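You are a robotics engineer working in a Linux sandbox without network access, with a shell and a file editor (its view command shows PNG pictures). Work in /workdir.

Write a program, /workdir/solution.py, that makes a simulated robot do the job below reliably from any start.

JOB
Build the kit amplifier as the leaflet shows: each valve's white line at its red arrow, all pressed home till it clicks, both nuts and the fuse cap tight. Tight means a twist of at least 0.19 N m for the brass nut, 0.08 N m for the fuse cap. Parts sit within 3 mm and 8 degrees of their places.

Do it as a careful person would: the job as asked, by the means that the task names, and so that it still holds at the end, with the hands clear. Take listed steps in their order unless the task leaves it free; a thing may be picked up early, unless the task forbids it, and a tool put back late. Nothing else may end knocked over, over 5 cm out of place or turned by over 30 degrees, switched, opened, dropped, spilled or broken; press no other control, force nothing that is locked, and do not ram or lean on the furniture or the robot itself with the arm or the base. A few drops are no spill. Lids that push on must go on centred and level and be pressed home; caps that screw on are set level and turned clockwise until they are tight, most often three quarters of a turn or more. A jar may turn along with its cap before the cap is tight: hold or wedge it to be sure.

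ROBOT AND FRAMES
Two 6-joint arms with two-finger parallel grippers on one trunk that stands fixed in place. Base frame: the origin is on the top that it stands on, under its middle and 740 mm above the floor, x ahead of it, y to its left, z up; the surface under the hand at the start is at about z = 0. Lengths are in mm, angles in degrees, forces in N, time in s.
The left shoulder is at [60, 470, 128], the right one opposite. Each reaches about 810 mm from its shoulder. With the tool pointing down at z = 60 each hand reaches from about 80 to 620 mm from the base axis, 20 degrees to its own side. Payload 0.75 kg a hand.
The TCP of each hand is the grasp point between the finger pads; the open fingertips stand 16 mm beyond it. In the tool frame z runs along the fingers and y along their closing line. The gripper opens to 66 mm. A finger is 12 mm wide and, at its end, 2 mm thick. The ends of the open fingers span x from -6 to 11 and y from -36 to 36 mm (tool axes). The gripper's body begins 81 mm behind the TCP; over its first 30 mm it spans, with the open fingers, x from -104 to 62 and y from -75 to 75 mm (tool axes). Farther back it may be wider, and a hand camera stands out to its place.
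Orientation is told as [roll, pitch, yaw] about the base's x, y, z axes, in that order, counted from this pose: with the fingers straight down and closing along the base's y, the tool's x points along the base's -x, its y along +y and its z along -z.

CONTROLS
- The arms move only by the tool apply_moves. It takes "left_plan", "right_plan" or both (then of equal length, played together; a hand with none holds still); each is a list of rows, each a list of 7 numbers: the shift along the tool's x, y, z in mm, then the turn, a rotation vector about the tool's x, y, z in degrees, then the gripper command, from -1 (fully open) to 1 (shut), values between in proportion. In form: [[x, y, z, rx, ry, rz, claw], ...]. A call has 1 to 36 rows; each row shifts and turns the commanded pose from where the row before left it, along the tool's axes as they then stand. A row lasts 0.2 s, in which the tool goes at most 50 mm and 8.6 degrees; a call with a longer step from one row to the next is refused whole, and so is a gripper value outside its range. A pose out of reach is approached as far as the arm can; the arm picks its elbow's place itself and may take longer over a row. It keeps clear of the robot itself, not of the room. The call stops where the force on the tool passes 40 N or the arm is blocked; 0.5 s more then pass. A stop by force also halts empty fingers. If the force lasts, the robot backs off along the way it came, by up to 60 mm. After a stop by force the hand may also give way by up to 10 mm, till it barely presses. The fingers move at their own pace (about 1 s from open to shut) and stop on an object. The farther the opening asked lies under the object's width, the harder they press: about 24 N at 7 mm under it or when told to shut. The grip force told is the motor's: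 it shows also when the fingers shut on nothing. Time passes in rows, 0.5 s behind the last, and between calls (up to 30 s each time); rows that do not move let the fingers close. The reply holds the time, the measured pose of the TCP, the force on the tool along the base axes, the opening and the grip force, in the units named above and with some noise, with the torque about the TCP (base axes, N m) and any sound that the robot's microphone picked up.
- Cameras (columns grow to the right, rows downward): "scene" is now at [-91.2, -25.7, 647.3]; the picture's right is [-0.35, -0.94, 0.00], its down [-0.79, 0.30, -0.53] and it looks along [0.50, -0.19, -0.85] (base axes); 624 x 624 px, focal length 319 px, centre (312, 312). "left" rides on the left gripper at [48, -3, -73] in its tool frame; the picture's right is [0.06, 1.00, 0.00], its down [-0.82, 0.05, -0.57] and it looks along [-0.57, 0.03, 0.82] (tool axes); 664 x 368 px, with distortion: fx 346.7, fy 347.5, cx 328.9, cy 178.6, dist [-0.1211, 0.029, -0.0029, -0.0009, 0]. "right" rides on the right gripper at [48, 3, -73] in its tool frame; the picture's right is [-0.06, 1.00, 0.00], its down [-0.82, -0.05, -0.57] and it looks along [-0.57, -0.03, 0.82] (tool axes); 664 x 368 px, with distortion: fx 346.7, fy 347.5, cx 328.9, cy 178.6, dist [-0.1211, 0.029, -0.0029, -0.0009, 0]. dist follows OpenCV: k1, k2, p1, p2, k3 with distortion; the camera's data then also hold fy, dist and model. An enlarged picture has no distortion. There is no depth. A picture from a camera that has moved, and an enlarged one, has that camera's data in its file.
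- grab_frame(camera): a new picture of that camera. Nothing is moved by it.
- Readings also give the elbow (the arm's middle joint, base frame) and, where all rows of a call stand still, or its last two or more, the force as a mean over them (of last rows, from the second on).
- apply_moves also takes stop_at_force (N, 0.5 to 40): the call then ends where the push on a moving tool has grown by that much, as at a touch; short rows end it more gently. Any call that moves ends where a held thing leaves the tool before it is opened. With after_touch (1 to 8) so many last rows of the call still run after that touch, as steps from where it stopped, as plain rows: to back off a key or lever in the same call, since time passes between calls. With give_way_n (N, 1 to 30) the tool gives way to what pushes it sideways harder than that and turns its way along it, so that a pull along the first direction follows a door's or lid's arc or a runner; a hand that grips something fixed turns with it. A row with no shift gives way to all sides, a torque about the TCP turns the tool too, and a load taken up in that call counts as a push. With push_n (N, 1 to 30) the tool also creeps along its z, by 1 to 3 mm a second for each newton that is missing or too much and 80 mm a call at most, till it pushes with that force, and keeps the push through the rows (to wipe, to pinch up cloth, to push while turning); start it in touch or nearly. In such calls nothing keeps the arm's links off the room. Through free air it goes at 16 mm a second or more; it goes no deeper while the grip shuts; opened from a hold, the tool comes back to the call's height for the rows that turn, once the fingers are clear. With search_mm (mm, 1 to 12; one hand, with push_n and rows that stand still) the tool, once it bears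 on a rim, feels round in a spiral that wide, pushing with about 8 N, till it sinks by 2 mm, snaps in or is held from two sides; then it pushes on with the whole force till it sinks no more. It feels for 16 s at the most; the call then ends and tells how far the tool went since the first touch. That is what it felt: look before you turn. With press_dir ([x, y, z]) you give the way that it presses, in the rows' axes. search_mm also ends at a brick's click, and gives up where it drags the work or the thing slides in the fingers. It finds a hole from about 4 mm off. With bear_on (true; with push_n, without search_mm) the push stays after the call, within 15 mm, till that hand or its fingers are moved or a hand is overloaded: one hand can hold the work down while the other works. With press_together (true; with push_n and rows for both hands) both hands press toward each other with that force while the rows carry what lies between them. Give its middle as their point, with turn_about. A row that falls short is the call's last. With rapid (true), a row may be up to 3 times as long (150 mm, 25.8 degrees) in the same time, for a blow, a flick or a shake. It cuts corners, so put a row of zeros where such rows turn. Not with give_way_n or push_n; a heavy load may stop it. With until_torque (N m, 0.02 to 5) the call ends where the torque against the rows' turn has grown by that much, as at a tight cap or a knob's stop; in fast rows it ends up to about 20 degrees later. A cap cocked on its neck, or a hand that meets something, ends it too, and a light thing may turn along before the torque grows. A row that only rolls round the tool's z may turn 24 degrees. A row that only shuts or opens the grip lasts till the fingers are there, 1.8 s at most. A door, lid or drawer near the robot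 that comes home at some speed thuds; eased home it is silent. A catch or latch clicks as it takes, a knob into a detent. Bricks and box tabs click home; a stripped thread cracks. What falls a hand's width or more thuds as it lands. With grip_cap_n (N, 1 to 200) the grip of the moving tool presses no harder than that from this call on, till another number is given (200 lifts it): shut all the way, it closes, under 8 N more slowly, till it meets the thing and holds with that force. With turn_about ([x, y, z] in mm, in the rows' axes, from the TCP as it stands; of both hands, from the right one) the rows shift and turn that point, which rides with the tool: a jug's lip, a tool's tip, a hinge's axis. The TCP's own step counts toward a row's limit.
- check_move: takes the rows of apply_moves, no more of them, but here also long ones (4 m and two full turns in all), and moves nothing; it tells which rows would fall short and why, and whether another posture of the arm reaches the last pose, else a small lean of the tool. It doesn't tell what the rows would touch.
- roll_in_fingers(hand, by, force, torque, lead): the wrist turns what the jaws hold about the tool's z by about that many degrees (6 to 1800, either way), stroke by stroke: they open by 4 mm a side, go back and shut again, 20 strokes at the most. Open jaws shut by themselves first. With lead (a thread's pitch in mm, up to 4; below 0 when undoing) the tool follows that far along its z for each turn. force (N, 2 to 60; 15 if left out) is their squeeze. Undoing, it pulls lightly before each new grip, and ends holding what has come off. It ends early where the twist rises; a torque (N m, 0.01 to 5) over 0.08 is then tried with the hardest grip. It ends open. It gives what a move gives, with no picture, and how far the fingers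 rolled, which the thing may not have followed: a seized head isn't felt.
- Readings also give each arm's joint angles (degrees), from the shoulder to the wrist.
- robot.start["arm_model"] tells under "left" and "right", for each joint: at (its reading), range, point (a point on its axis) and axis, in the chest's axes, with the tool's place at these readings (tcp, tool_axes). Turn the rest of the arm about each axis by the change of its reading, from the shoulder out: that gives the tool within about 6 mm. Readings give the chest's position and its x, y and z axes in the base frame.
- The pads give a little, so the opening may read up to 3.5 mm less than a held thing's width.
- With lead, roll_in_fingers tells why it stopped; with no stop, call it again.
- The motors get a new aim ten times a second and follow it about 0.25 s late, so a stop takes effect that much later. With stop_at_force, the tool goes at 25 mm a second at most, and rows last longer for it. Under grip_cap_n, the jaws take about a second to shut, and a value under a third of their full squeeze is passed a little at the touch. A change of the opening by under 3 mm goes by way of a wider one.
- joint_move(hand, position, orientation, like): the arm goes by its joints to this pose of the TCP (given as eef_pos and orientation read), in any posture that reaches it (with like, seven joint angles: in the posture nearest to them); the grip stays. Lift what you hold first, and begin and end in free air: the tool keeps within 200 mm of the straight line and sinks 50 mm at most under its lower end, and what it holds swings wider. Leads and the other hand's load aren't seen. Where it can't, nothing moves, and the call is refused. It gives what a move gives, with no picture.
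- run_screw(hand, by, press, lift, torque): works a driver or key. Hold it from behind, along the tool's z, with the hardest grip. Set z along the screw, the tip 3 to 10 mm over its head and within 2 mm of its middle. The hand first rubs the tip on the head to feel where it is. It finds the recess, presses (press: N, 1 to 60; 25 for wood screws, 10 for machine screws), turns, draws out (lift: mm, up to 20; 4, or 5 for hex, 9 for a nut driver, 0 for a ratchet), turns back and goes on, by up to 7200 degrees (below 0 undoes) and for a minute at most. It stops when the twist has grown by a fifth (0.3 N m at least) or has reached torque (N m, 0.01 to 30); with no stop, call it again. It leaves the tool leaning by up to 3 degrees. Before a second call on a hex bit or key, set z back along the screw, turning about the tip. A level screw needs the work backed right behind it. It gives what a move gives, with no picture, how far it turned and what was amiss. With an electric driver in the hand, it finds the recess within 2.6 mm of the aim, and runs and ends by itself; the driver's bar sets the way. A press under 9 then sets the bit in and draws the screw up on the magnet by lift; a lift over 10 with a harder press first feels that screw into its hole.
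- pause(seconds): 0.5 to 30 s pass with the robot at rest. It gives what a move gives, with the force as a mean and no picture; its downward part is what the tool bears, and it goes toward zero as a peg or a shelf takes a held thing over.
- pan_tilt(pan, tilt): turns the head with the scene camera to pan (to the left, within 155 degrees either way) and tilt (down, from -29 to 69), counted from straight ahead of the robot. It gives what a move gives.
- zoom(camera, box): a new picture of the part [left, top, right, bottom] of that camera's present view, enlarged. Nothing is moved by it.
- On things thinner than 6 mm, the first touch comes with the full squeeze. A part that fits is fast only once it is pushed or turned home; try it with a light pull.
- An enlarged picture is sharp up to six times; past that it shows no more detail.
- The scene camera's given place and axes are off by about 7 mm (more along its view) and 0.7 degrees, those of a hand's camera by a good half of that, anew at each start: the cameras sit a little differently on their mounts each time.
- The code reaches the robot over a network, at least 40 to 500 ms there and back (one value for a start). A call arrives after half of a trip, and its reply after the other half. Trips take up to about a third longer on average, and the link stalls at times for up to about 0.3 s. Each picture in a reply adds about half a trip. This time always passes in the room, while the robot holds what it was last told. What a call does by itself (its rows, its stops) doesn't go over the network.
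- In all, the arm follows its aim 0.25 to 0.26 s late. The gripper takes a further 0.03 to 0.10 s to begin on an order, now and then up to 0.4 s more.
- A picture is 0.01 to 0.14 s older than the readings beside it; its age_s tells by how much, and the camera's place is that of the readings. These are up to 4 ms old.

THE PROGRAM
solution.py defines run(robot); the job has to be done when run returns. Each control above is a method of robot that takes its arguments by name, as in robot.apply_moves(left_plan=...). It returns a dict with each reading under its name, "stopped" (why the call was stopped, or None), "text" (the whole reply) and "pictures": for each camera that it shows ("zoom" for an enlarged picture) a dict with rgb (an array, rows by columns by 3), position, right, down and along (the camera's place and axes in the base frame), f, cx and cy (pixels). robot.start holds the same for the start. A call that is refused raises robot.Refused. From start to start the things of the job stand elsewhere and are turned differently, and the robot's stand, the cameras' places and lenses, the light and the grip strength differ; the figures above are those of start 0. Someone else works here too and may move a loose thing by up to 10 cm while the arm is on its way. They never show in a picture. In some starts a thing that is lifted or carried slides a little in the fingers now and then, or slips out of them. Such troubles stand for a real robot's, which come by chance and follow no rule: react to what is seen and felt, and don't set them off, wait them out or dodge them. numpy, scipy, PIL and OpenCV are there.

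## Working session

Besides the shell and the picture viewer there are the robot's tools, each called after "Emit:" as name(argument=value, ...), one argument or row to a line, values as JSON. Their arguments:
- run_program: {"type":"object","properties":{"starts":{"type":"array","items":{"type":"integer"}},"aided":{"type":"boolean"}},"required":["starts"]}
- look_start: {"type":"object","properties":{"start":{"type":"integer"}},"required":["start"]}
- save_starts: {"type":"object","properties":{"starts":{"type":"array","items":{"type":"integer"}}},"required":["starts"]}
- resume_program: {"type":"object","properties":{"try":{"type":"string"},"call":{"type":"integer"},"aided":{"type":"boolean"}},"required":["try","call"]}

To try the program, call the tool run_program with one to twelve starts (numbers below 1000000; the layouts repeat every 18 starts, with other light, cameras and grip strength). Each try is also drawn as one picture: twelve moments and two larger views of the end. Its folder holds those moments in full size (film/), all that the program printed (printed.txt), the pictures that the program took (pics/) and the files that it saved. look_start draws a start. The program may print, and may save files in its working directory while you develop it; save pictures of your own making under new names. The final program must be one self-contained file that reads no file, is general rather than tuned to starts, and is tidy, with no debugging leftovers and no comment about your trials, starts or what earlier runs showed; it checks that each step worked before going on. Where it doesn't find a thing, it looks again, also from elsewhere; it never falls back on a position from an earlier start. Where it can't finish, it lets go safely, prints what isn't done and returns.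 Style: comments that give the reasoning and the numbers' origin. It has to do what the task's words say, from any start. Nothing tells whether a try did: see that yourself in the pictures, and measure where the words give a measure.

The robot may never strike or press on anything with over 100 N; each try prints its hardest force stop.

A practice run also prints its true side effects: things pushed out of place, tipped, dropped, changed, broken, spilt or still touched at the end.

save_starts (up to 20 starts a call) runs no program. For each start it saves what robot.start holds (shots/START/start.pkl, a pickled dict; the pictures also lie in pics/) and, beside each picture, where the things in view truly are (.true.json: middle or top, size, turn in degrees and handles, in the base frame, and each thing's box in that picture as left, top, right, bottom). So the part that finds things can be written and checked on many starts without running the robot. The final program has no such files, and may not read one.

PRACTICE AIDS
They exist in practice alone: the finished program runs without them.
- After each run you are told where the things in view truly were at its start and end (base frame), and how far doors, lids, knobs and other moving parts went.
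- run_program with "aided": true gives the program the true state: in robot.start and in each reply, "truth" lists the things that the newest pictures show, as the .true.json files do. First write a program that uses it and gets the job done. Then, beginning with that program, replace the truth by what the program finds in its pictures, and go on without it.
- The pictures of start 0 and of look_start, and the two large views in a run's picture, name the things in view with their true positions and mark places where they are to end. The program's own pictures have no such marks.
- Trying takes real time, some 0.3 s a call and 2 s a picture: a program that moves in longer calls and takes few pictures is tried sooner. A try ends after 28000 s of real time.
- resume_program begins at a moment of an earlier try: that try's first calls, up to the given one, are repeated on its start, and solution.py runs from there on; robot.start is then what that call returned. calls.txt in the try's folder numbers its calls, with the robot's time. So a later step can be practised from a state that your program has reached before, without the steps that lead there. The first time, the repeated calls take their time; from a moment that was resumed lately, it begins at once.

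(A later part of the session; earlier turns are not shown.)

View /workdir/tmp/a.png

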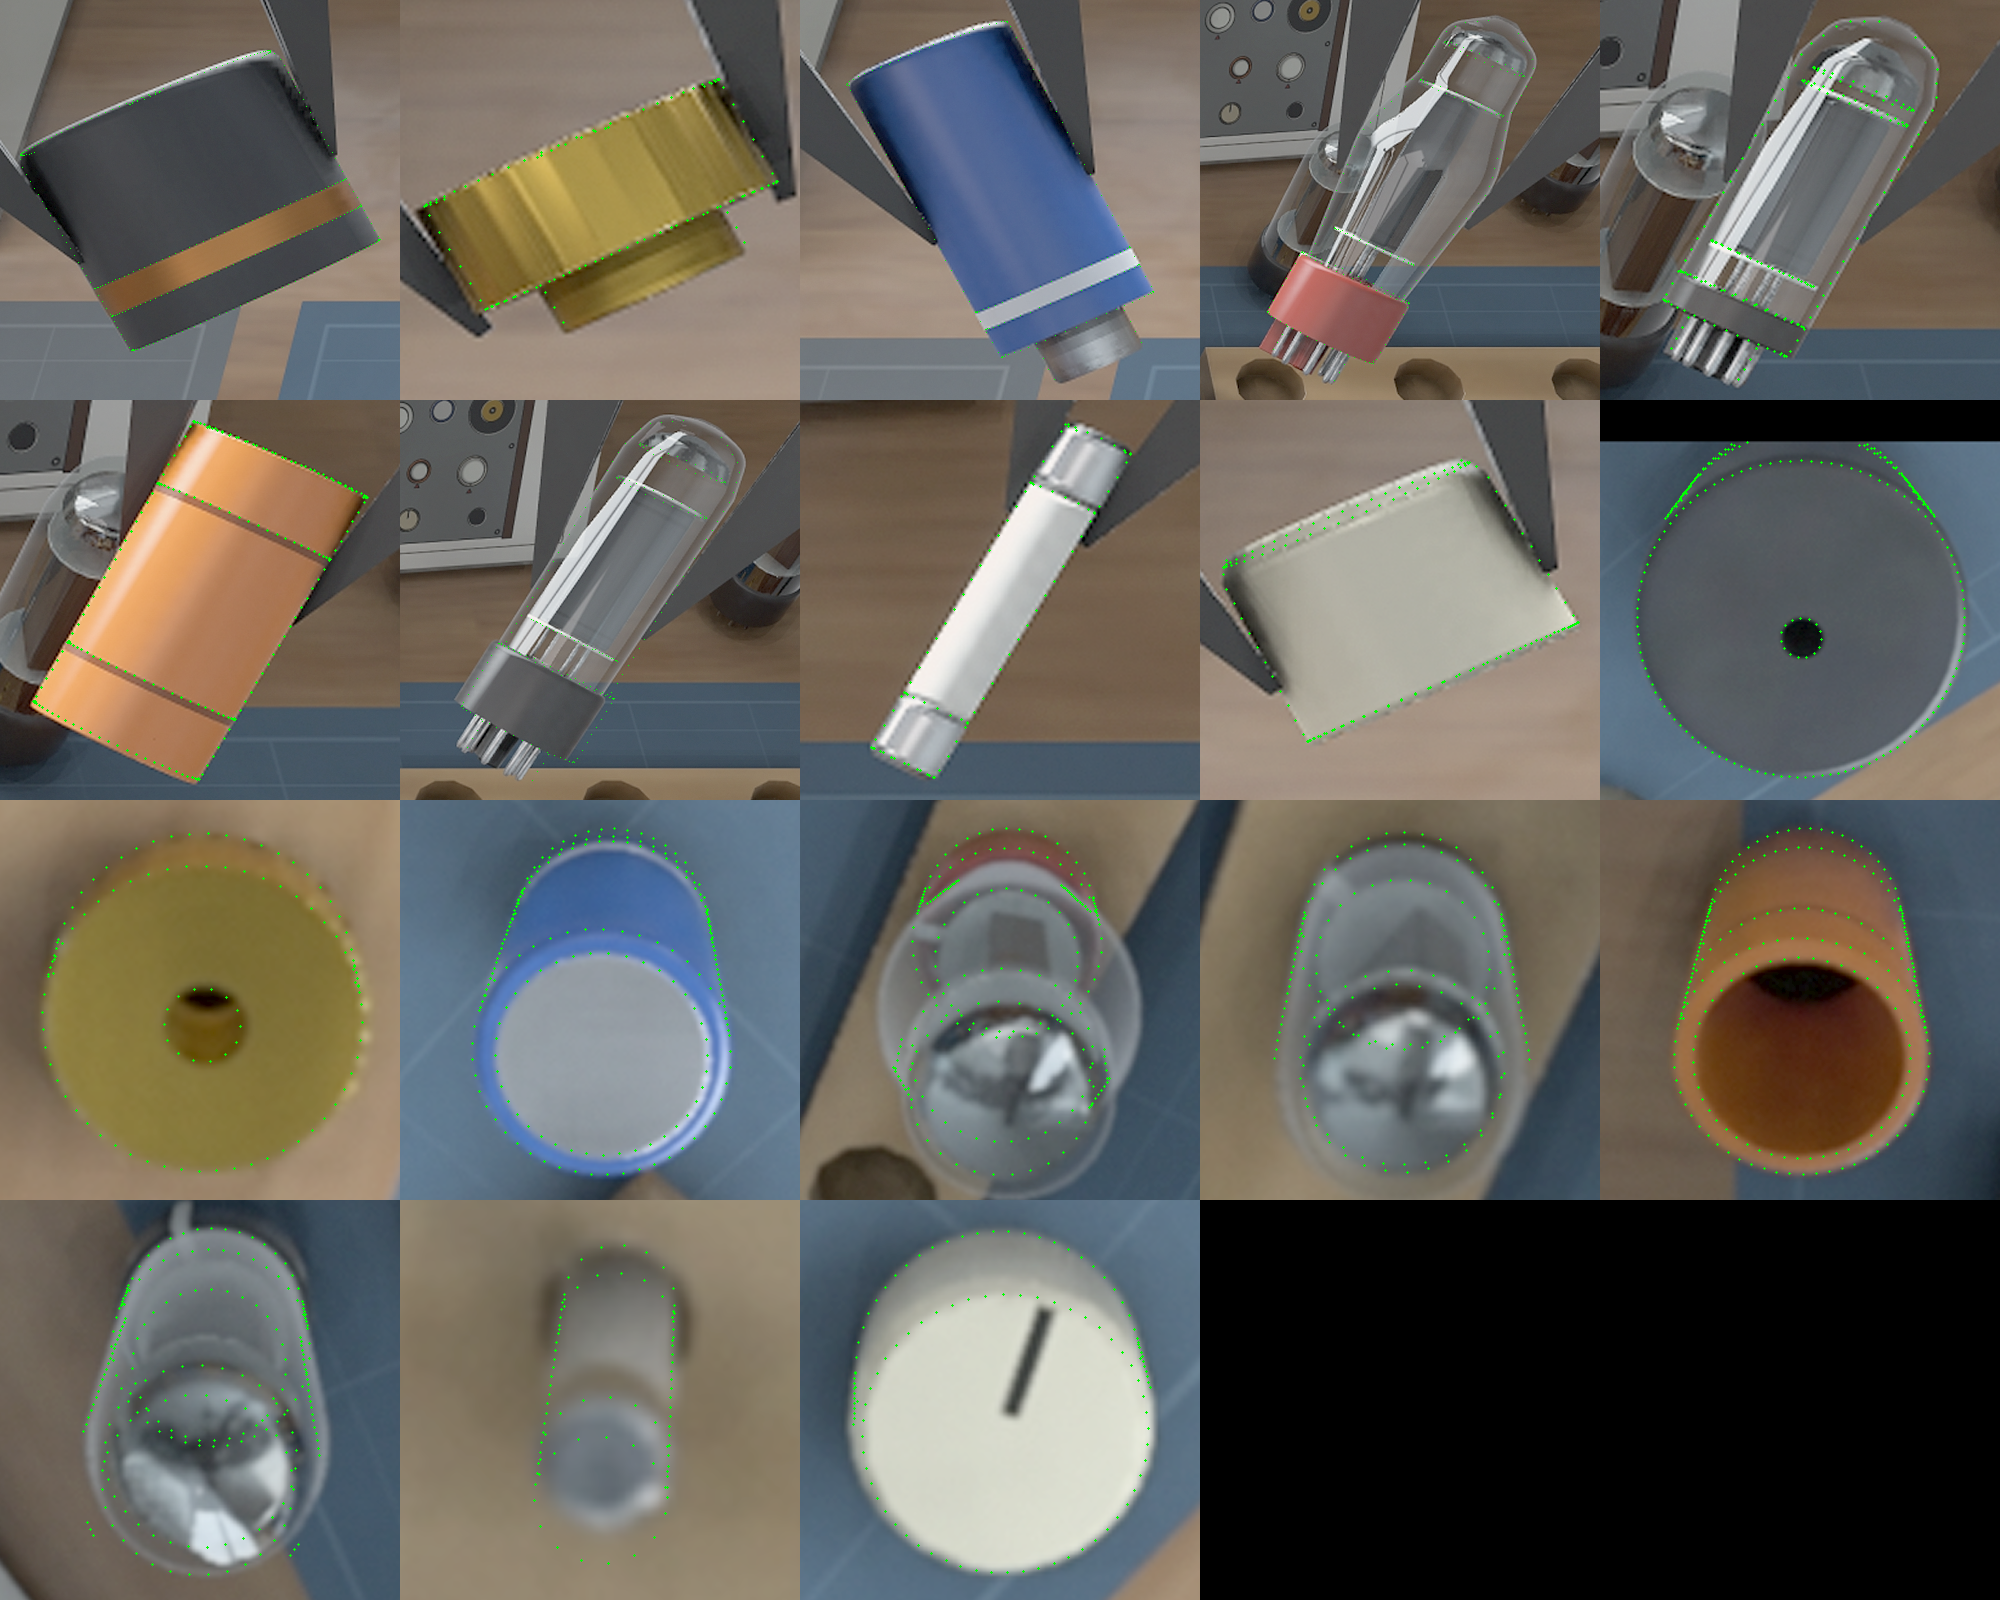

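```bash
cd /workdir && ls -la . src dev tmp && wc -l src/*.py dev/*.py
```

```text
.:
total 96
drwxr-xr-x  9 agent agent  4096 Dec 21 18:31 .
drwxr-xr-x 22 root  root   4096 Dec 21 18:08 ..
-rw-r--r--  1 agent agent   284 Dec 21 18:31 build.py
drwxr-xr-x  2 agent agent  4096 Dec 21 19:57 dev
-rw-r--r--  1 agent agent   556 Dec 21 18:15 mont.py
drwxr-xr-x  2 agent agent  4096 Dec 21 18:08 pics
drwxr-xr-x 40 agent agent  4096 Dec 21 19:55 runs
drwxr-xr-x 20 agent agent  4096 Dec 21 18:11 shots
-rw-r--r--  1 agent agent 41529 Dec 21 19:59 solution.py
drwxr-xr-x  2 agent agent  4096 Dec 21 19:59 src
drwxr-xr-x  3 agent agent  4096 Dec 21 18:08 start0
drwxr-xr-x  2 agent agent  4096 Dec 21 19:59 tmp

dev:
total 148
drwxr-xr-x 2 agent agent  4096 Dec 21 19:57 .
drwxr-xr-x 9 agent agent  4096 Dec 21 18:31 ..
-rw-r--r-- 1 agent agent  6026 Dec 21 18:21 ba0.py
-rw-r--r-- 1 agent agent  1341 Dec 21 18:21 ba1.py
-rw-r--r-- 1 agent agent  1793 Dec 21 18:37 ba2.py
-rw-r--r-- 1 agent agent  1140 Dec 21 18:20 cam0.py
-rw-r--r-- 1 agent agent  2309 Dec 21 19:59 data.py
-rw-r--r-- 1 agent agent   736 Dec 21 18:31 e1.py
-rw-r--r-- 1 agent agent 10185 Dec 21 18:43 e2.py
-rw-r--r-- 1 agent agent  1448 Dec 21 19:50 e3.py
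-rw-r--r-- 1 agent agent  1396 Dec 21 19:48 e4.py
-rw-r--r-- 1 agent agent  3687 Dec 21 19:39 e_base.py
-rw-r--r-- 1 agent agent  1078 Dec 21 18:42 hooks.py
-rw-r--r-- 1 agent agent  1534 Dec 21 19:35 jm.py
-rw-r--r-- 1 agent agent  1687 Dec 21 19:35 jm2.py
-rw-r--r-- 1 agent agent  1504 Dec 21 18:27 kin0.py
-rw-r--r-- 1 agent agent  1362 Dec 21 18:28 kin1.py
-rw-r--r-- 1 agent agent 41529 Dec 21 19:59 lib.py
-rw-r--r-- 1 agent agent  1713 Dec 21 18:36 reg1.py
-rw-r--r-- 1 agent agent  1360 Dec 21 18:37 reg2.py
-rw-r--r-- 1 agent agent   374 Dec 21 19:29 show.sh
-rw-r--r-- 1 agent agent   569 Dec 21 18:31 t1.py
-rw-r--r-- 1 agent agent    13 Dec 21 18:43 v.py
-rw-r--r-- 1 agent agent  1920 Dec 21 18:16 x0.py

src:
total 60
drwxr-xr-x 2 agent agent  4096 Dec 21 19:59 .
drwxr-xr-x 9 agent agent  4096 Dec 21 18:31 ..
-rw-r--r-- 1 agent agent  3720 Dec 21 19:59 10_geometry.py
-rw-r--r-- 1 agent agent 10116 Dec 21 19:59 20_edges.py
-rw-r--r-- 1 agent agent  4237 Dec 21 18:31 30_chassis.py
-rw-r--r-- 1 agent agent  5261 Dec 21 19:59 35_parts.py
-rw-r--r-- 1 agent agent 14914 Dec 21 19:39 40_arm.py
-rw-r--r-- 1 agent agent  3281 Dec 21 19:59 50_room.py

tmp:
total 673680
drwxr-xr-x 2 agent agent      4096 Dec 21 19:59 .
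drwxr-xr-x 9 agent agent      4096 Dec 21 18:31 ..
-rw-r--r-- 1 agent agent 127060219 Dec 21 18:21 C.pkl
-rw-r--r-- 1 agent agent      8227 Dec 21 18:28 D.pkl
-rw-r--r-- 1 agent agent   2707672 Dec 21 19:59 a.png
-rw-r--r-- 1 agent agent   2442198 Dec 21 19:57 b.png
-rw-r--r-- 1 agent agent  64496984 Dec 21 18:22 g.pkl
-rw-r--r-- 1 agent agent   2515518 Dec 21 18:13 m0.png
-rw-r--r-- 1 agent agent   2519145 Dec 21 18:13 m1.png
-rw-r--r-- 1 agent agent   2423288 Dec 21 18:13 m2.png
-rw-r--r-- 1 agent agent       380 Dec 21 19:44 n.py
-rw-r--r-- 1 agent agent       815 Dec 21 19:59 o.py
-rw-r--r-- 1 agent agent      1588 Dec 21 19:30 prof.py
-rw-r--r-- 1 agent agent      1095 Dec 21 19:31 q.py
-rw-r--r-- 1 agent agent  27123665 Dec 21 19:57 sv18.pkl
-rw-r--r-- 1 agent agent  27123967 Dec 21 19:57 sv19.pkl
-rw-r--r-- 1 agent agent  29768950 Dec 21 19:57 sv20.pkl
-rw-r--r-- 1 agent agent  27123719 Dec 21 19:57 sv21.pkl
-rw-r--r-- 1 agent agent  27123572 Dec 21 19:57 sv22.pkl
-rw-r--r-- 1 agent agent  32413572 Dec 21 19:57 sv23.pkl
-rw-r--r-- 1 agent agent  27123701 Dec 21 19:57 sv24.pkl
-rw-r--r-- 1 agent agent  27123799 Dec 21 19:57 sv25.pkl
-rw-r--r-- 1 agent agent  27123671 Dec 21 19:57 sv26.pkl
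-rw-r--r-- 1 agent agent  24478928 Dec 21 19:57 sv27.pkl
-rw-r--r-- 1 agent agent  24478683 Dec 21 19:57 sv28.pkl
-rw-r--r-- 1 agent agent  27123925 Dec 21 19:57 sv29.pkl
-rw-r--r-- 1 agent agent  29768857 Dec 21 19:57 sv30.pkl
-rw-r--r-- 1 agent agent  24478515 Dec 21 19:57 sv31.pkl
-rw-r--r-- 1 agent agent  24478966 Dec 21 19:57 sv32.pkl
-rw-r--r-- 1 agent agent  29768697 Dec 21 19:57 sv33.pkl
-rw-r--r-- 1 agent agent  24478648 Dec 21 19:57 sv34.pkl
-rw-r--r-- 1 agent agent  24478690 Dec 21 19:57 sv35.pkl
   129 src/10_geometry.py
   204 src/20_edges.py
    84 src/30_chassis.py
    86 src/35_parts.py
   309 src/40_arm.py
    73 src/50_room.py
    94 dev/ba0.py
    24 dev/ba1.py
    28 dev/ba2.py
    21 dev/cam0.py
    39 dev/data.py
    15 dev/e1.py
   138 dev/e2.py
    22 dev/e3.py
    23 dev/e4.py
    57 dev/e_base.py
    16 dev/hooks.py
    27 dev/jm.py
    30 dev/jm2.py
    25 dev/kin0.py
    29 dev/kin1.py
   885 dev/lib.py
    32 dev/reg1.py
    27 dev/reg2.py
     9 dev/t1.py
     1 dev/v.py
    32 dev/x0.py
  2459 total
```

```bash
cd /workdir && cat src/00*.py src/10_geometry.py src/20_edges.py
```

```text
"""Builds the kit amplifier in the order of its leaflet."""
import cv2
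import numpy as np
from scipy.spatial.transform import Rotation

cv2.setNumThreads(1)

# Lengths are in mm and angles in degrees. A pose is a 4 x 4 matrix; a twist is a shift and a
# rotation vector, six numbers in all.

EX, EY, EZ = np.eye(3)


class Trouble(Exception):
    """A step did not work; the caller tries again or gives the part up."""


def frame(axes=None, at=(0, 0, 0)):
    pose = np.eye(4)
    pose[:3, 3] = at
    if axes is not None:
        pose[:3, :3] = axes
    return pose


def shift(x=0, y=0, z=0):
    return frame(at=(x, y, z))


def turn(axis, degrees):
    """A turn about the x, y or z axis (0, 1, 2)."""
    i, j = (axis + 1) % 3, (axis + 2) % 3
    pose = np.eye(4)
    pose[i, i] = pose[j, j] = np.cos(np.radians(degrees))
    pose[j, i] = np.sin(np.radians(degrees))
    pose[i, j] = -pose[j, i]
    return pose


def twist(x):
    return frame(cv2.Rodrigues(np.radians(np.asarray(x[3:], float)))[0], x[:3])


def untwist(pose):
    return np.r_[pose[:3, 3], Rotation.from_matrix(pose[:3, :3]).as_rotvec(degrees=True)]


def inverse(pose):
    return frame(pose[:3, :3].T, -pose[:3, 3] @ pose[:3, :3])


def put(pose, points):
    return np.asarray(points, float) @ pose[:3, :3].T + pose[:3, 3]


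def between(a, b, share):
    return a @ twist(share * untwist(inverse(a) @ b))


def length(v):
    return np.linalg.norm(v, axis=-1)


def unit(v):
    return v / (length(v)[..., None] + 1e-12)


def heading(v):
    return np.degrees(np.arctan2(v[1], v[0]))


def wrap(degrees):
    return (degrees + 180) % 360 - 180


def angle(a, b):
    return np.degrees(np.arctan2(length(np.cross(a, b)), a @ b))


def lean(pose):
    """How far the z axis of a pose is off the vertical."""
    return angle(pose[:3, 2], EZ)


def derivative(function, x, step=0.01):
    at = function(x)
    return at, np.array([(function(x + d) - at) / step for d in step * np.eye(len(x))]).T


def lifted(pose, height):
    return shift(z=height) @ pose


class Solid:
    """A box (half its length and width) or a drum (its radius) on the xy plane of a pose."""

    def __init__(self, pose, height, radius=0.0, half=(0, 0)):
        self.back = inverse(pose @ shift(z=height / 2))
        self.half, self.radius = np.array([*half, height / 2]), radius
        extent = abs(pose[:3, :3]) @ self.half + radius * length(pose[:3, :2])
        middle = put(pose, height / 2 * EZ)
        self.low, self.high = middle - extent, middle + extent

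    def gap(self, points):
        """How far points lie outside; below zero within."""
        out = abs(put(self.back, points)) - self.half
        side = length(np.maximum(out[:, :2], 0)) + np.minimum(out[:, :2].max(1), 0) - self.radius
        out = np.stack([side, out[:, 2]], 1)
        return length(np.maximum(out, 0)) + np.minimum(out.max(1), 0)

    def hides(self, points, eye):
        start = put(self.back, points)
        way = put(self.back, eye) - start + 1e-9
        size = self.half + (self.radius, self.radius, 0)
        ends = (-size - start) / way, (size - start) / way
        enters = np.maximum(np.minimum(*ends).max(1), 0)
        leaves = np.minimum(np.maximum(*ends).min(1), 1)
        if not self.radius:
            return enters < leaves
        nearest = -(start * way)[:, :2].sum(1) / (way[:, :2] ** 2).sum(1)
        nearest = start + np.clip(nearest, enters, leaves)[:, None] * way
        return (enters < leaves) & (length(nearest[:, :2]) < self.radius)


def unhidden(rows, eye, solids):
    """The rows whose first three numbers are a point that no solid hides."""
    for solid in solids:
        rows = rows[~solid.hides(rows[:, :3], eye)]
    return rows


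# ---------------------------------------------------------------------------------------------
# Pictures, and fitting the edges of a known shape to them
# ---------------------------------------------------------------------------------------------

def stated_pose(picture):
    u, _, v = np.linalg.svd(np.array([picture["right"], picture["down"], picture["along"]]).T)
    return frame(u @ v, picture["position"])


class View:
    """A picture with the best known pose of its camera."""

    def __init__(self, picture, camera):
        self.camera = camera
        self.rgb = picture["rgb"]
        self.stated = self.pose = stated_pose(picture)
        self.focal = np.array([picture["f"], picture.get("fy", picture["f"])])
        self.centre = np.array([picture["cx"], picture["cy"]])
        self.lens = picture.get("dist")
        self.size = np.array(self.rgb.shape[1::-1])
        # The square root evens out contrast between sunlit and shaded places; the blur takes
        # the grain and the sharpening halos out.
        self.tone = cv2.GaussianBlur(np.sqrt(self.rgb.astype(np.float32) + 8) * 16, (0, 0), 0.8)
        self.covered = np.zeros(self.rgb.shape[:2], np.uint8)

    @property
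    def eye(self):
        return self.pose[:3, 3]

    def project(self, points):
        seen = put(inverse(self.pose), points)
        # Points far outside the picture are held back, as the lens formula folds over there.
        xy = np.clip(seen[..., :2] / np.maximum(seen[..., 2:], 1.0), -2, 2)
        if self.lens is not None:
            k1, k2, p1, p2, _ = self.lens
            x, y = xy[..., 0], xy[..., 1]
            r2 = x * x + y * y
            gain = 1 + k1 * r2 + k2 * r2 * r2
            xy = np.stack([x * gain + 2 * p1 * x * y + p2 * (r2 + 2 * x * x),
                           y * gain + p1 * (r2 + 2 * y * y) + 2 * p2 * x * y], -1)
        return xy * self.focal + self.centre

    def rays(self, pixels):
        xy = (np.asarray(pixels, float) - self.centre) / self.focal
        if self.lens is not None:
            xy = cv2.undistortPoints(xy.reshape(-1, 1, 2), np.eye(3), np.array(self.lens)
                                     ).reshape(xy.shape)
        return unit(np.concatenate([xy, np.ones_like(xy[..., :1])], -1)) @ self.pose[:3, :3].T

    def on_level(self, pixels, z):
        rays = self.rays(pixels)
        return self.eye + rays * (z - self.eye[2]) / np.minimum(rays[..., 2:], -0.05)

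    def scale(self, point):
        """Pixels to the millimetre at a point."""
        return self.focal[0] / max((point - self.eye) @ self.pose[:3, 2], 1.0)

    def shows(self, pixels, border=3):
        inside = ((pixels > border) & (pixels < self.size - 1 - border)).all(-1)
        at = np.clip(pixels, 0, self.size - 1).astype(int)
        return inside & (self.covered[at[..., 1], at[..., 0]] == 0)

    def cover(self, points):
        """Marks what a convex thing with these corners hides."""
        ahead = put(inverse(self.pose), points)[:, 2] > 5
        if ahead.sum() > 2:
            hull = cv2.convexHull(self.project(points[ahead]).round().astype(np.int32))
            cv2.fillConvexPoly(self.covered, hull, 1)

    def sample(self, pixels, image=None):
        at = np.atleast_2d(pixels).astype(np.float32)
        at = at if at.ndim == 3 else at[:, None]
        values = cv2.remap(self.tone if image is None else image, at[..., 0], at[..., 1],
                           cv2.INTER_LINEAR, borderMode=cv2.BORDER_REPLICATE)
        return values.reshape(pixels.shape[:-1] + (-1,))


# An outline is an array with a row for each sample of an edge: its place and the edge's way.

def arc(x, y, z, radius, count, start=0, end=360):
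    a = np.radians(start + (np.arange(count) + 0.5) / count * (end - start))
    c, s = np.cos(a), np.sin(a)
    return np.stack([x + radius * c, y + radius * s, z + 0 * c, -s, c, 0 * c], 1)


def stroke(a, b, count):
    a, b = np.array(a, float), np.array(b, float)
    share = (np.arange(count)[:, None] + 0.5) / count
    return np.hstack([a + share * (b - a), np.tile(unit(b - a), (count, 1))])


def moved(pose, outline):
    return np.hstack([put(pose, outline[:, :3]), outline[:, 3:] @ pose[:3, :3].T])


def in_picture(view, outline):
    """Pixels and edge normals of an outline that is given in the base frame."""
    pixels = view.project(outline[:, :3])
    along = unit(view.project(outline[:, :3] + 0.1 * outline[:, 3:]) - pixels)
    return pixels, np.stack([-along[:, 1], along[:, 0]], 1)


def nearest_edges(view, pixels, normals, reach):
    """Offset along each normal to the most likely edge within reach, and that edge's weight."""
    steps = np.arange(-reach - 1, reach + 1.01, 0.5)
    lines = pixels[:, None] + steps[:, None] * normals[:, None]
    side = normals[:, None, ::-1] * (1.2, -1.2)
    profile = (view.sample(lines + side) + view.sample(lines - side)) / 2
    slope = length(profile[:, 2:] - profile[:, :-2])
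    steps, middle = steps[2:-2], slope[:, 1:-1]
    peak = (middle >= slope[:, 2:]) & (middle > slope[:, :-2])
    # A strong edge counts no more than a clear one (slope 15), so that nearness decides.
    merit = peak * np.minimum(middle, 15) * np.exp(-0.5 * (steps / (0.6 * reach)) ** 2)
    row, best = np.arange(len(pixels)), merit.argmax(1)
    a, b, c = slope[row, best], slope[row, best + 1], slope[row, best + 2]
    offset = steps[best] + np.clip(0.25 * (a - c) / np.minimum(a - 2 * b + c, -1e-6), -0.5, 0.5)
    return offset, np.clip((b - 2) / 8, 0, 1) * (merit.max(1) > 0)


class Fit:
    """A shape's pose fitted to the edges in some views.

    outline(view, pose) gives the edges that the view should show, in the shape's own frame.
    spread is how far the pose may lie from the guess: six deviations along the shape's axes,
    or their covariance. reaches are the search widths in pixels, one for each round.
    """

    def __init__(self, views, outline, guess, spread, reaches=(5, 4, 3, 2, 2), start=None):
        spread = np.asarray(spread, float)
        prior = np.diag(spread ** -2) if spread.ndim == 1 else np.linalg.inv(spread)
        self.pose = guess if start is None else start
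        for reach in reaches:
            rows = np.vstack([self.measure(v, outline(v, self.pose), reach) for v in views])
            slopes, offsets, weights = rows[:, :6], rows[:, 6], rows[:, 7]
            drift, step = untwist(inverse(guess) @ self.pose), np.zeros(6)
            for _ in range(4):
                miss = offsets - slopes @ step
                robust = weights / (1 + (miss / (0.3 * reach)) ** 2) ** 2
                # Neighbouring samples share their errors: each counts as good to 1 pixel only.
                self.information = slopes.T @ (robust[:, None] * slopes)
                step = np.linalg.solve(self.information + prior,
                                       slopes.T @ (robust * offsets) - prior @ drift)
            self.pose = self.pose @ twist(step)
        self.covariance = np.linalg.inv(self.information + prior)
        self.count = len(rows)
        self.hits = (weights * (abs(miss) < 0.9)).sum()
        self.support = self.hits / max(self.count, 1)

    def measure(self, view, outline, reach):
        placed = moved(self.pose, outline)
        pixels, normals = in_picture(view, placed)
        keep = view.shows(pixels)
        if not keep.any():
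            return np.zeros((0, 8))
        offsets, weights = nearest_edges(view, pixels[keep], normals[keep], reach)
        slopes = np.stack([((view.project(placed[keep, :3] + 0.1 * axis) - pixels[keep])
                            * normals[keep]).sum(1) / 0.1 for axis in self.pose[:3, :3].T], 1)
        turning = np.radians(np.cross(outline[keep, :3], slopes))
        return np.column_stack([slopes, turning, offsets, weights])


class EdgeMap:
    """Edge strength in eight directions over a window of a view, for sliding outlines over it."""

    def __init__(self, view, middle, half, shrink=1.0, blur=1.0):
        self.view, self.shrink = view, shrink
        side = int(2 * half / shrink) + 1
        self.corner = np.asarray(middle) - half
        grid = self.corner + shrink * np.stack(np.meshgrid(*[np.arange(side)] * 2), -1)
        tone = view.sample(grid)
        if shrink > 1.4:
            tone = (tone + sum(view.sample(grid + 0.4 * shrink * np.array(d))
                               for d in ((1, 0), (-1, 0), (0, 1), (0, -1)))) / 5
        dx, dy = cv2.Sobel(tone, -1, 1, 0) / 8, cv2.Sobel(tone, -1, 0, 1) / 8
        xx, xy, yy = (dx * dx).sum(2), (dx * dy).sum(2), (dy * dy).sum(2)
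        turns = np.arange(8, dtype=np.float32)[:, None, None] * np.float32(np.pi / 8)
        c, s = np.cos(turns), np.sin(turns)
        power = c * c * xx + 2 * c * s * xy + s * s * yy
        # +1 on a clear edge of that direction, -1 on one across it, 0 on plain ground.
        self.maps = (2 * power - xx - yy) / (xx + yy + 6) * view.shows(grid, 1)
        for layer in self.maps:
            layer[:] = cv2.GaussianBlur(layer, (0, 0), blur)

    def slide(self, outline, reach):
        """Mean agreement of an outline (base frame) for all shifts within reach pixels."""
        pixels, normals = in_picture(self.view, outline)
        layers = np.round(np.arctan2(normals[:, 1], normals[:, 0]) * 8 / np.pi).astype(int) % 8
        n, side = int(reach / self.shrink), self.maps.shape[1]
        spots = np.round((pixels - self.corner) / self.shrink).astype(int) - n
        total = np.zeros((2 * n + 1, 2 * n + 1), np.float32)
        for layer, (x, y) in zip(layers, spots):
            x0, y0 = max(x, 0), max(y, 0)
            x1, y1 = min(x + 2 * n + 1, side), min(y + 2 * n + 1, side)
            if x0 < x1 and y0 < y1:
                total[y0 - y:y1 - y, x0 - x:x1 - x] += self.maps[layer, y0:y1, x0:x1]
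        return total / max(len(outline), 1)

    def best(self, outline, reach):
        """The best agreement and the shift in pixels that gives it."""
        scores = self.slide(outline, reach)
        y, x = np.unravel_index(scores.argmax(), scores.shape)
        return scores[y, x], (np.array([x, y]) - len(scores) // 2) * self.shrinkcat: 'src/00*.py': No such file or directory
```

```bash
cd /workdir && cat src/30_chassis.py src/35_parts.py
```

```text
# ---------------------------------------------------------------------------------------------
# The chassis. Its frame lies on the table under its middle, x along it, y toward the back row.
# All sizes of the kit were measured in camera pictures taken from several sides.
# ---------------------------------------------------------------------------------------------

PLATE = 50.0
STUDS = [(-113.85, 58.5), (113.85, 58.5)]
CAPACITOR_SOCKETS = [(-53.4, 62.6), (53.4, 62.6)]
RECTIFIER_SOCKET = (0.0, 56.6)
POWER_SOCKETS = [(-100.7, -12.0), (100.7, -12.0)]
SMALL_SOCKETS = [(-35.3, -8.0), (35.3, -8.0)]
SHAFTS = [(-29.1, -65.2), (29.1, -65.2)]
LAMP, FUSE_HOLDER = (-116.0, -67.5), (116.0, -67.5)

# Sockets: place, outer radius, height, radius of the hole, distance of the red arrow's tip.
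SOCKETS = ([(at, 14.9, 8.7, 8.4, None) for at in CAPACITOR_SOCKETS]
           + [(at, 18.0, 10.7, 9.5, 21.1) for at in POWER_SOCKETS + [RECTIFIER_SOCKET]]
           + [(at, 11.5, 7.7, 6.0, 14.5) for at in SMALL_SOCKETS])


def flat_marks():
    """Edges of the chassis that look the same from every side."""
    edges = [arc(*LAMP, PLATE + 0.5, 9.5, 16)]
    for (x, y), radius, height, hole, arrow in SOCKETS:
        edges.append(arc(x, y, PLATE + height, radius, int(2 * radius)))
        edges.append(arc(x, y, PLATE + height, hole, 14, *((-30, 210) if arrow else (0, 360))))
        if arrow:
            tip, left, right = [(x + dx, y - arrow - dy, PLATE)
                                for dx, dy in ((0, 0), (-3.26, 5.3), (3.26, 5.3))]
            edges += [stroke(tip, left, 3), stroke(left, right, 3), stroke(right, tip, 3)]
    for side in (-1, 1):
        edges += [arc(side * 143.75, y, PLATE + 0.5, 2.1, 6) for y in (-89, 15, 89)]
        edges += [stroke((side * 150, -90, PLATE), (side * 150, 90, PLATE), 16),
                  stroke((-145, side * 95, PLATE), (145, side * 95, PLATE), 24)]
    return np.vstack(edges)


FLAT_MARKS = flat_marks()


def chassis_outline(eye):
    """The bare chassis's edges as seen from a point in its own frame."""
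    edges = [FLAT_MARKS]
    for at, radius in [s[:2] for s in SOCKETS] + [(FUSE_HOLDER, 10.3)]:
        facing = heading(eye[:2] - at)
        edges.append(arc(*at, PLATE, radius, 10, facing - 60, facing + 60))
    for at in STUDS:
        across = 2.93 * unit(np.cross(eye - (*at, 0), EZ))
        edges += [stroke((*at, PLATE + 5) + s * across, (*at, 90) + s * across, 8) for s in (-1, 1)]
    return np.vstack(edges)


def chassis_candidates(view):
    """Rough poses of the chassis, the likeliest first, by matching a sketch of its top."""
    step = 2.5
    x, y = np.meshgrid(np.arange(-100, 650, step), np.arange(-560, 460, step))
    pixels = view.project(np.stack([x, y, 0 * x + PLATE + 8], -1))
    top = view.sample(pixels, cv2.GaussianBlur(view.tone, (0, 0), 0.4 * step * view.scale(300 * EX)))
    # The blue channel sets the grey plate off against the wood; fine detail counts most.
    top = top[..., 2] - 0.7 * cv2.GaussianBlur(top[..., 2], (0, 0), 6)
    side = 2 * int(185 / step) + 1
    sketch = np.zeros((side, side), np.float32)

    def spot(at):
        return tuple(int(round(16 * (v / step + side // 2))) for v in at)

    cv2.rectangle(sketch, spot((-150, -95)), spot((150, 95)), 0.5, -1, shift=4)
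    for at, radius, _, hole, arrow in SOCKETS:
        shade = 0.0 if not arrow else 0.35 if at == RECTIFIER_SOCKET else 1.0
        cv2.circle(sketch, spot(at), int(16 * radius / step), shade, -1, shift=4)
        cv2.circle(sketch, spot(at), int(16 * hole / step), -0.2, -1, shift=4)
    cv2.circle(sketch, spot(FUSE_HOLDER), int(16 * 10 / step), -0.2, -1, shift=4)
    sketch = cv2.GaussianBlur(sketch, (0, 0), 0.8)
    sketch -= 0.7 * cv2.GaussianBlur(sketch, (0, 0), 6)
    found = []
    for yaw in range(0, 360, 3):
        turned = cv2.warpAffine(sketch, cv2.getRotationMatrix2D((side // 2,) * 2, -yaw, 1),
                                (side, side))
        _, score, _, (i, j) = cv2.minMaxLoc(cv2.matchTemplate(top, turned, cv2.TM_CCORR))
        middle = j + side // 2, i + side // 2
        found.append((score, shift(x[middle], y[middle]) @ turn(2, yaw)))
    return [pose for _, pose in sorted(found, key=lambda entry: -entry[0])[:4]]


# ---------------------------------------------------------------------------------------------
# The parts. Each is round about its z axis, which runs from its foot to its top. A valve's white
# line faces its -y and a knob's pointer its +y, so that when seated they have the chassis's axes.
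# ---------------------------------------------------------------------------------------------

class Kind:
    """What a kind of part looks like.

    profile: (radius, height) from the foot up. rings: the circles that show as edges.
    opaque: drums (radius, foot, top) that hide what is behind them.
    paints: bands (radius, height, radius, height) with their colour.
    """

    def __init__(self, name, profile, rings, opaque, paints):
        self.name, self.profile, self.paints = name, np.array(profile, float), paints
        self.radius, self.height = self.profile.max(0)
        self.spacing = np.clip(self.height / 30, 1.5, 2.5)
        self.rings = np.vstack([arc(0, 0, z, r, int(6.3 * r / self.spacing) + 2) for r, z in rings])
        self.opaque = [Solid(shift(z=foot + 0.2), top - foot - 0.4, r - 0.4) for r, foot, top in opaque]
        # Samples along the profile, each with the slope of its side.
        sides = [stroke((*a, 0), (*b, 0), int(length(b - a) / self.spacing + 0.7))
                 for a, b in zip(self.profile, self.profile[1:]) if b[1] > a[1]]
        self.sides = np.vstack(sides)[:, [0, 1, 3, 4]]

    def outline(self, eye):
        """The edges seen from a point in the part's frame: rings and the sides' silhouette."""
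        r, z, outward, upward = self.sides.T
        # A side is seen edge-on where its normal stands square to the line of sight.
        cosine = (r + outward / upward * (eye[2] - z)) / max(length(eye[:2]), 1e-6)
        edges = [self.rings]
        for sign in (-1, 1):
            a = np.arctan2(eye[1], eye[0]) + sign * np.arccos(np.clip(cosine, -1, 1))
            c, s = np.cos(a), np.sin(a)
            edges.append(np.stack([r * c, r * s, z, outward * c, outward * s, upward], 1)
                         [abs(cosine) < 0.97])
        return unhidden(np.vstack(edges), eye, self.opaque)

    def painted(self, eye):
        """For each paint, points of it that face the eye."""
        for (r0, z0, r1, z1), colour in self.paints:
            points = np.vstack([arc(0, 0, z0 + k * (z1 - z0), r0 + k * (r1 - r0), 24)[:, :3]
                                for k in (0.2, 0.5, 0.8)])
            normals = unit(points * (1, 1, 0)) * (z1 - z0) - EZ * (r1 - r0)
            facing = (unit(normals) * unit(eye - points)).sum(1) > 0.2
            yield unhidden(points[facing], eye, self.opaque), colour


DARK = RED = BLUE = GOLD = COPPER = CREAM = WHITE = None

TRANSFORMER = Kind("transformer", [(27.5, 0), (27.5, 41.5), (25.5, 44)],
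                   [(27.5, 0), (27.5, 7.8), (27.5, 14), (26.5, 43), (3.3, 44)], [(27.5, 0, 42)],
                   [((27.5, 16, 27.5, 40), DARK), ((24, 44, 6, 44), DARK)])
NUT = Kind("brass nut", [(7.8, 0), (7.8, 4), (12.5, 4), (12.5, 13)],
           [(12.5, 4), (12.5, 13), (3, 13)], [(12.5, 4, 13)], [((11.5, 13, 4, 13), GOLD)])
CAPACITOR = Kind("capacitor", [(8, 0), (8, 8), (14, 8), (14, 58)],
                 [(14, 8), (14, 13.2), (14, 16.4), (14, 58), (11.5, 58)], [(14, 8, 58)],
                 [((14, 20, 14, 55), BLUE), ((10, 58, 1, 58), WHITE)])
RECTIFIER = Kind("rectifier valve",
                 [(9.3, 0), (9.3, 10), (16, 10), (16, 28.5), (13.5, 28.5), (18.3, 63), (13, 82),
                  (12.7, 94), (10, 98), (3, 102)],
                 [(16, 10), (16, 28.5), (11.6, 38), (11.6, 81.5), (11, 92.5)], [(16, 10, 28.5)],
                 [((16, 12, 16, 27), RED), ((5, 42, 5, 75), DARK)])
POWER_VALVE = Kind("power valve",
                   [(9.3, 0), (9.3, 10), (16, 10), (16, 28.3), (14.6, 28.3), (14.6, 83), (12.5, 90),
                    (4, 95)],
                   [(16, 10), (16, 28.3), (11.9, 37), (11.9, 76.3), (11.2, 85.5)], [(16, 10, 28.3)],
                   [((16, 12, 16, 27), DARK), ((5, 42, 5, 72), DARK)])
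SMALL_VALVE = Kind("small valve",
                   [(5.6, 0), (5.6, 7), (10.3, 7), (10.4, 49), (7.5, 54.5), (2, 57)],
                   [(10.2, 7), (10.2, 12), (8.4, 18), (8.4, 44.7), (8, 47)], [(10.2, 7, 12)],
                   [((10.2, 7.5, 10.2, 11.5), DARK), ((3, 21, 3, 42), DARK)])
SHIELD = Kind("valve shield", [(14.1, 0), (14.1, 48)],
              [(14.1, 0), (14.1, 10.5), (14.1, 37.7), (14.1, 48), (12, 48)], [(14.1, 0, 48)],
              [((14.1, 12, 14.1, 36), COPPER)])
FUSE = Kind("fuse", [(3.1, 0), (3.1, 32)], [(3.1, 26.3), (3.1, 32), (3.1, 5.5), (3.1, 0)], [(3.1, 0, 32)],
            [((3, 15, 3, 26), WHITE)])
FUSE_CAP = Kind("fuse cap", [(11, 0), (11, 30)], [(11, 0), (11, 30)], [(11, 0, 30)],
                [((11, 3, 11, 27), DARK), ((10, 30, 1, 30), DARK)])
JEWEL = Kind("lamp lens", [(9, 0), (9, 11), (4, 17)], [(9, 0), (4, 17)], [(9, 0, 11)],
             [((8.5, 11.5, 4, 17), RED), ((9, 1, 9, 10), RED)])
KNOB = Kind("pointer knob", [(14, 0), (13.3, 16.5), (11.5, 18.7)], [(14, 0), (12.5, 17.7)],
            [(13.4, 0, 17)], [((11, 18.7, 2, 18.7), CREAM)])
KINDS = [TRANSFORMER, NUT, CAPACITOR, RECTIFIER, SMALL_VALVE, SHIELD, POWER_VALVE, FUSE, FUSE_CAP,
         JEWEL, KNOB]
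```

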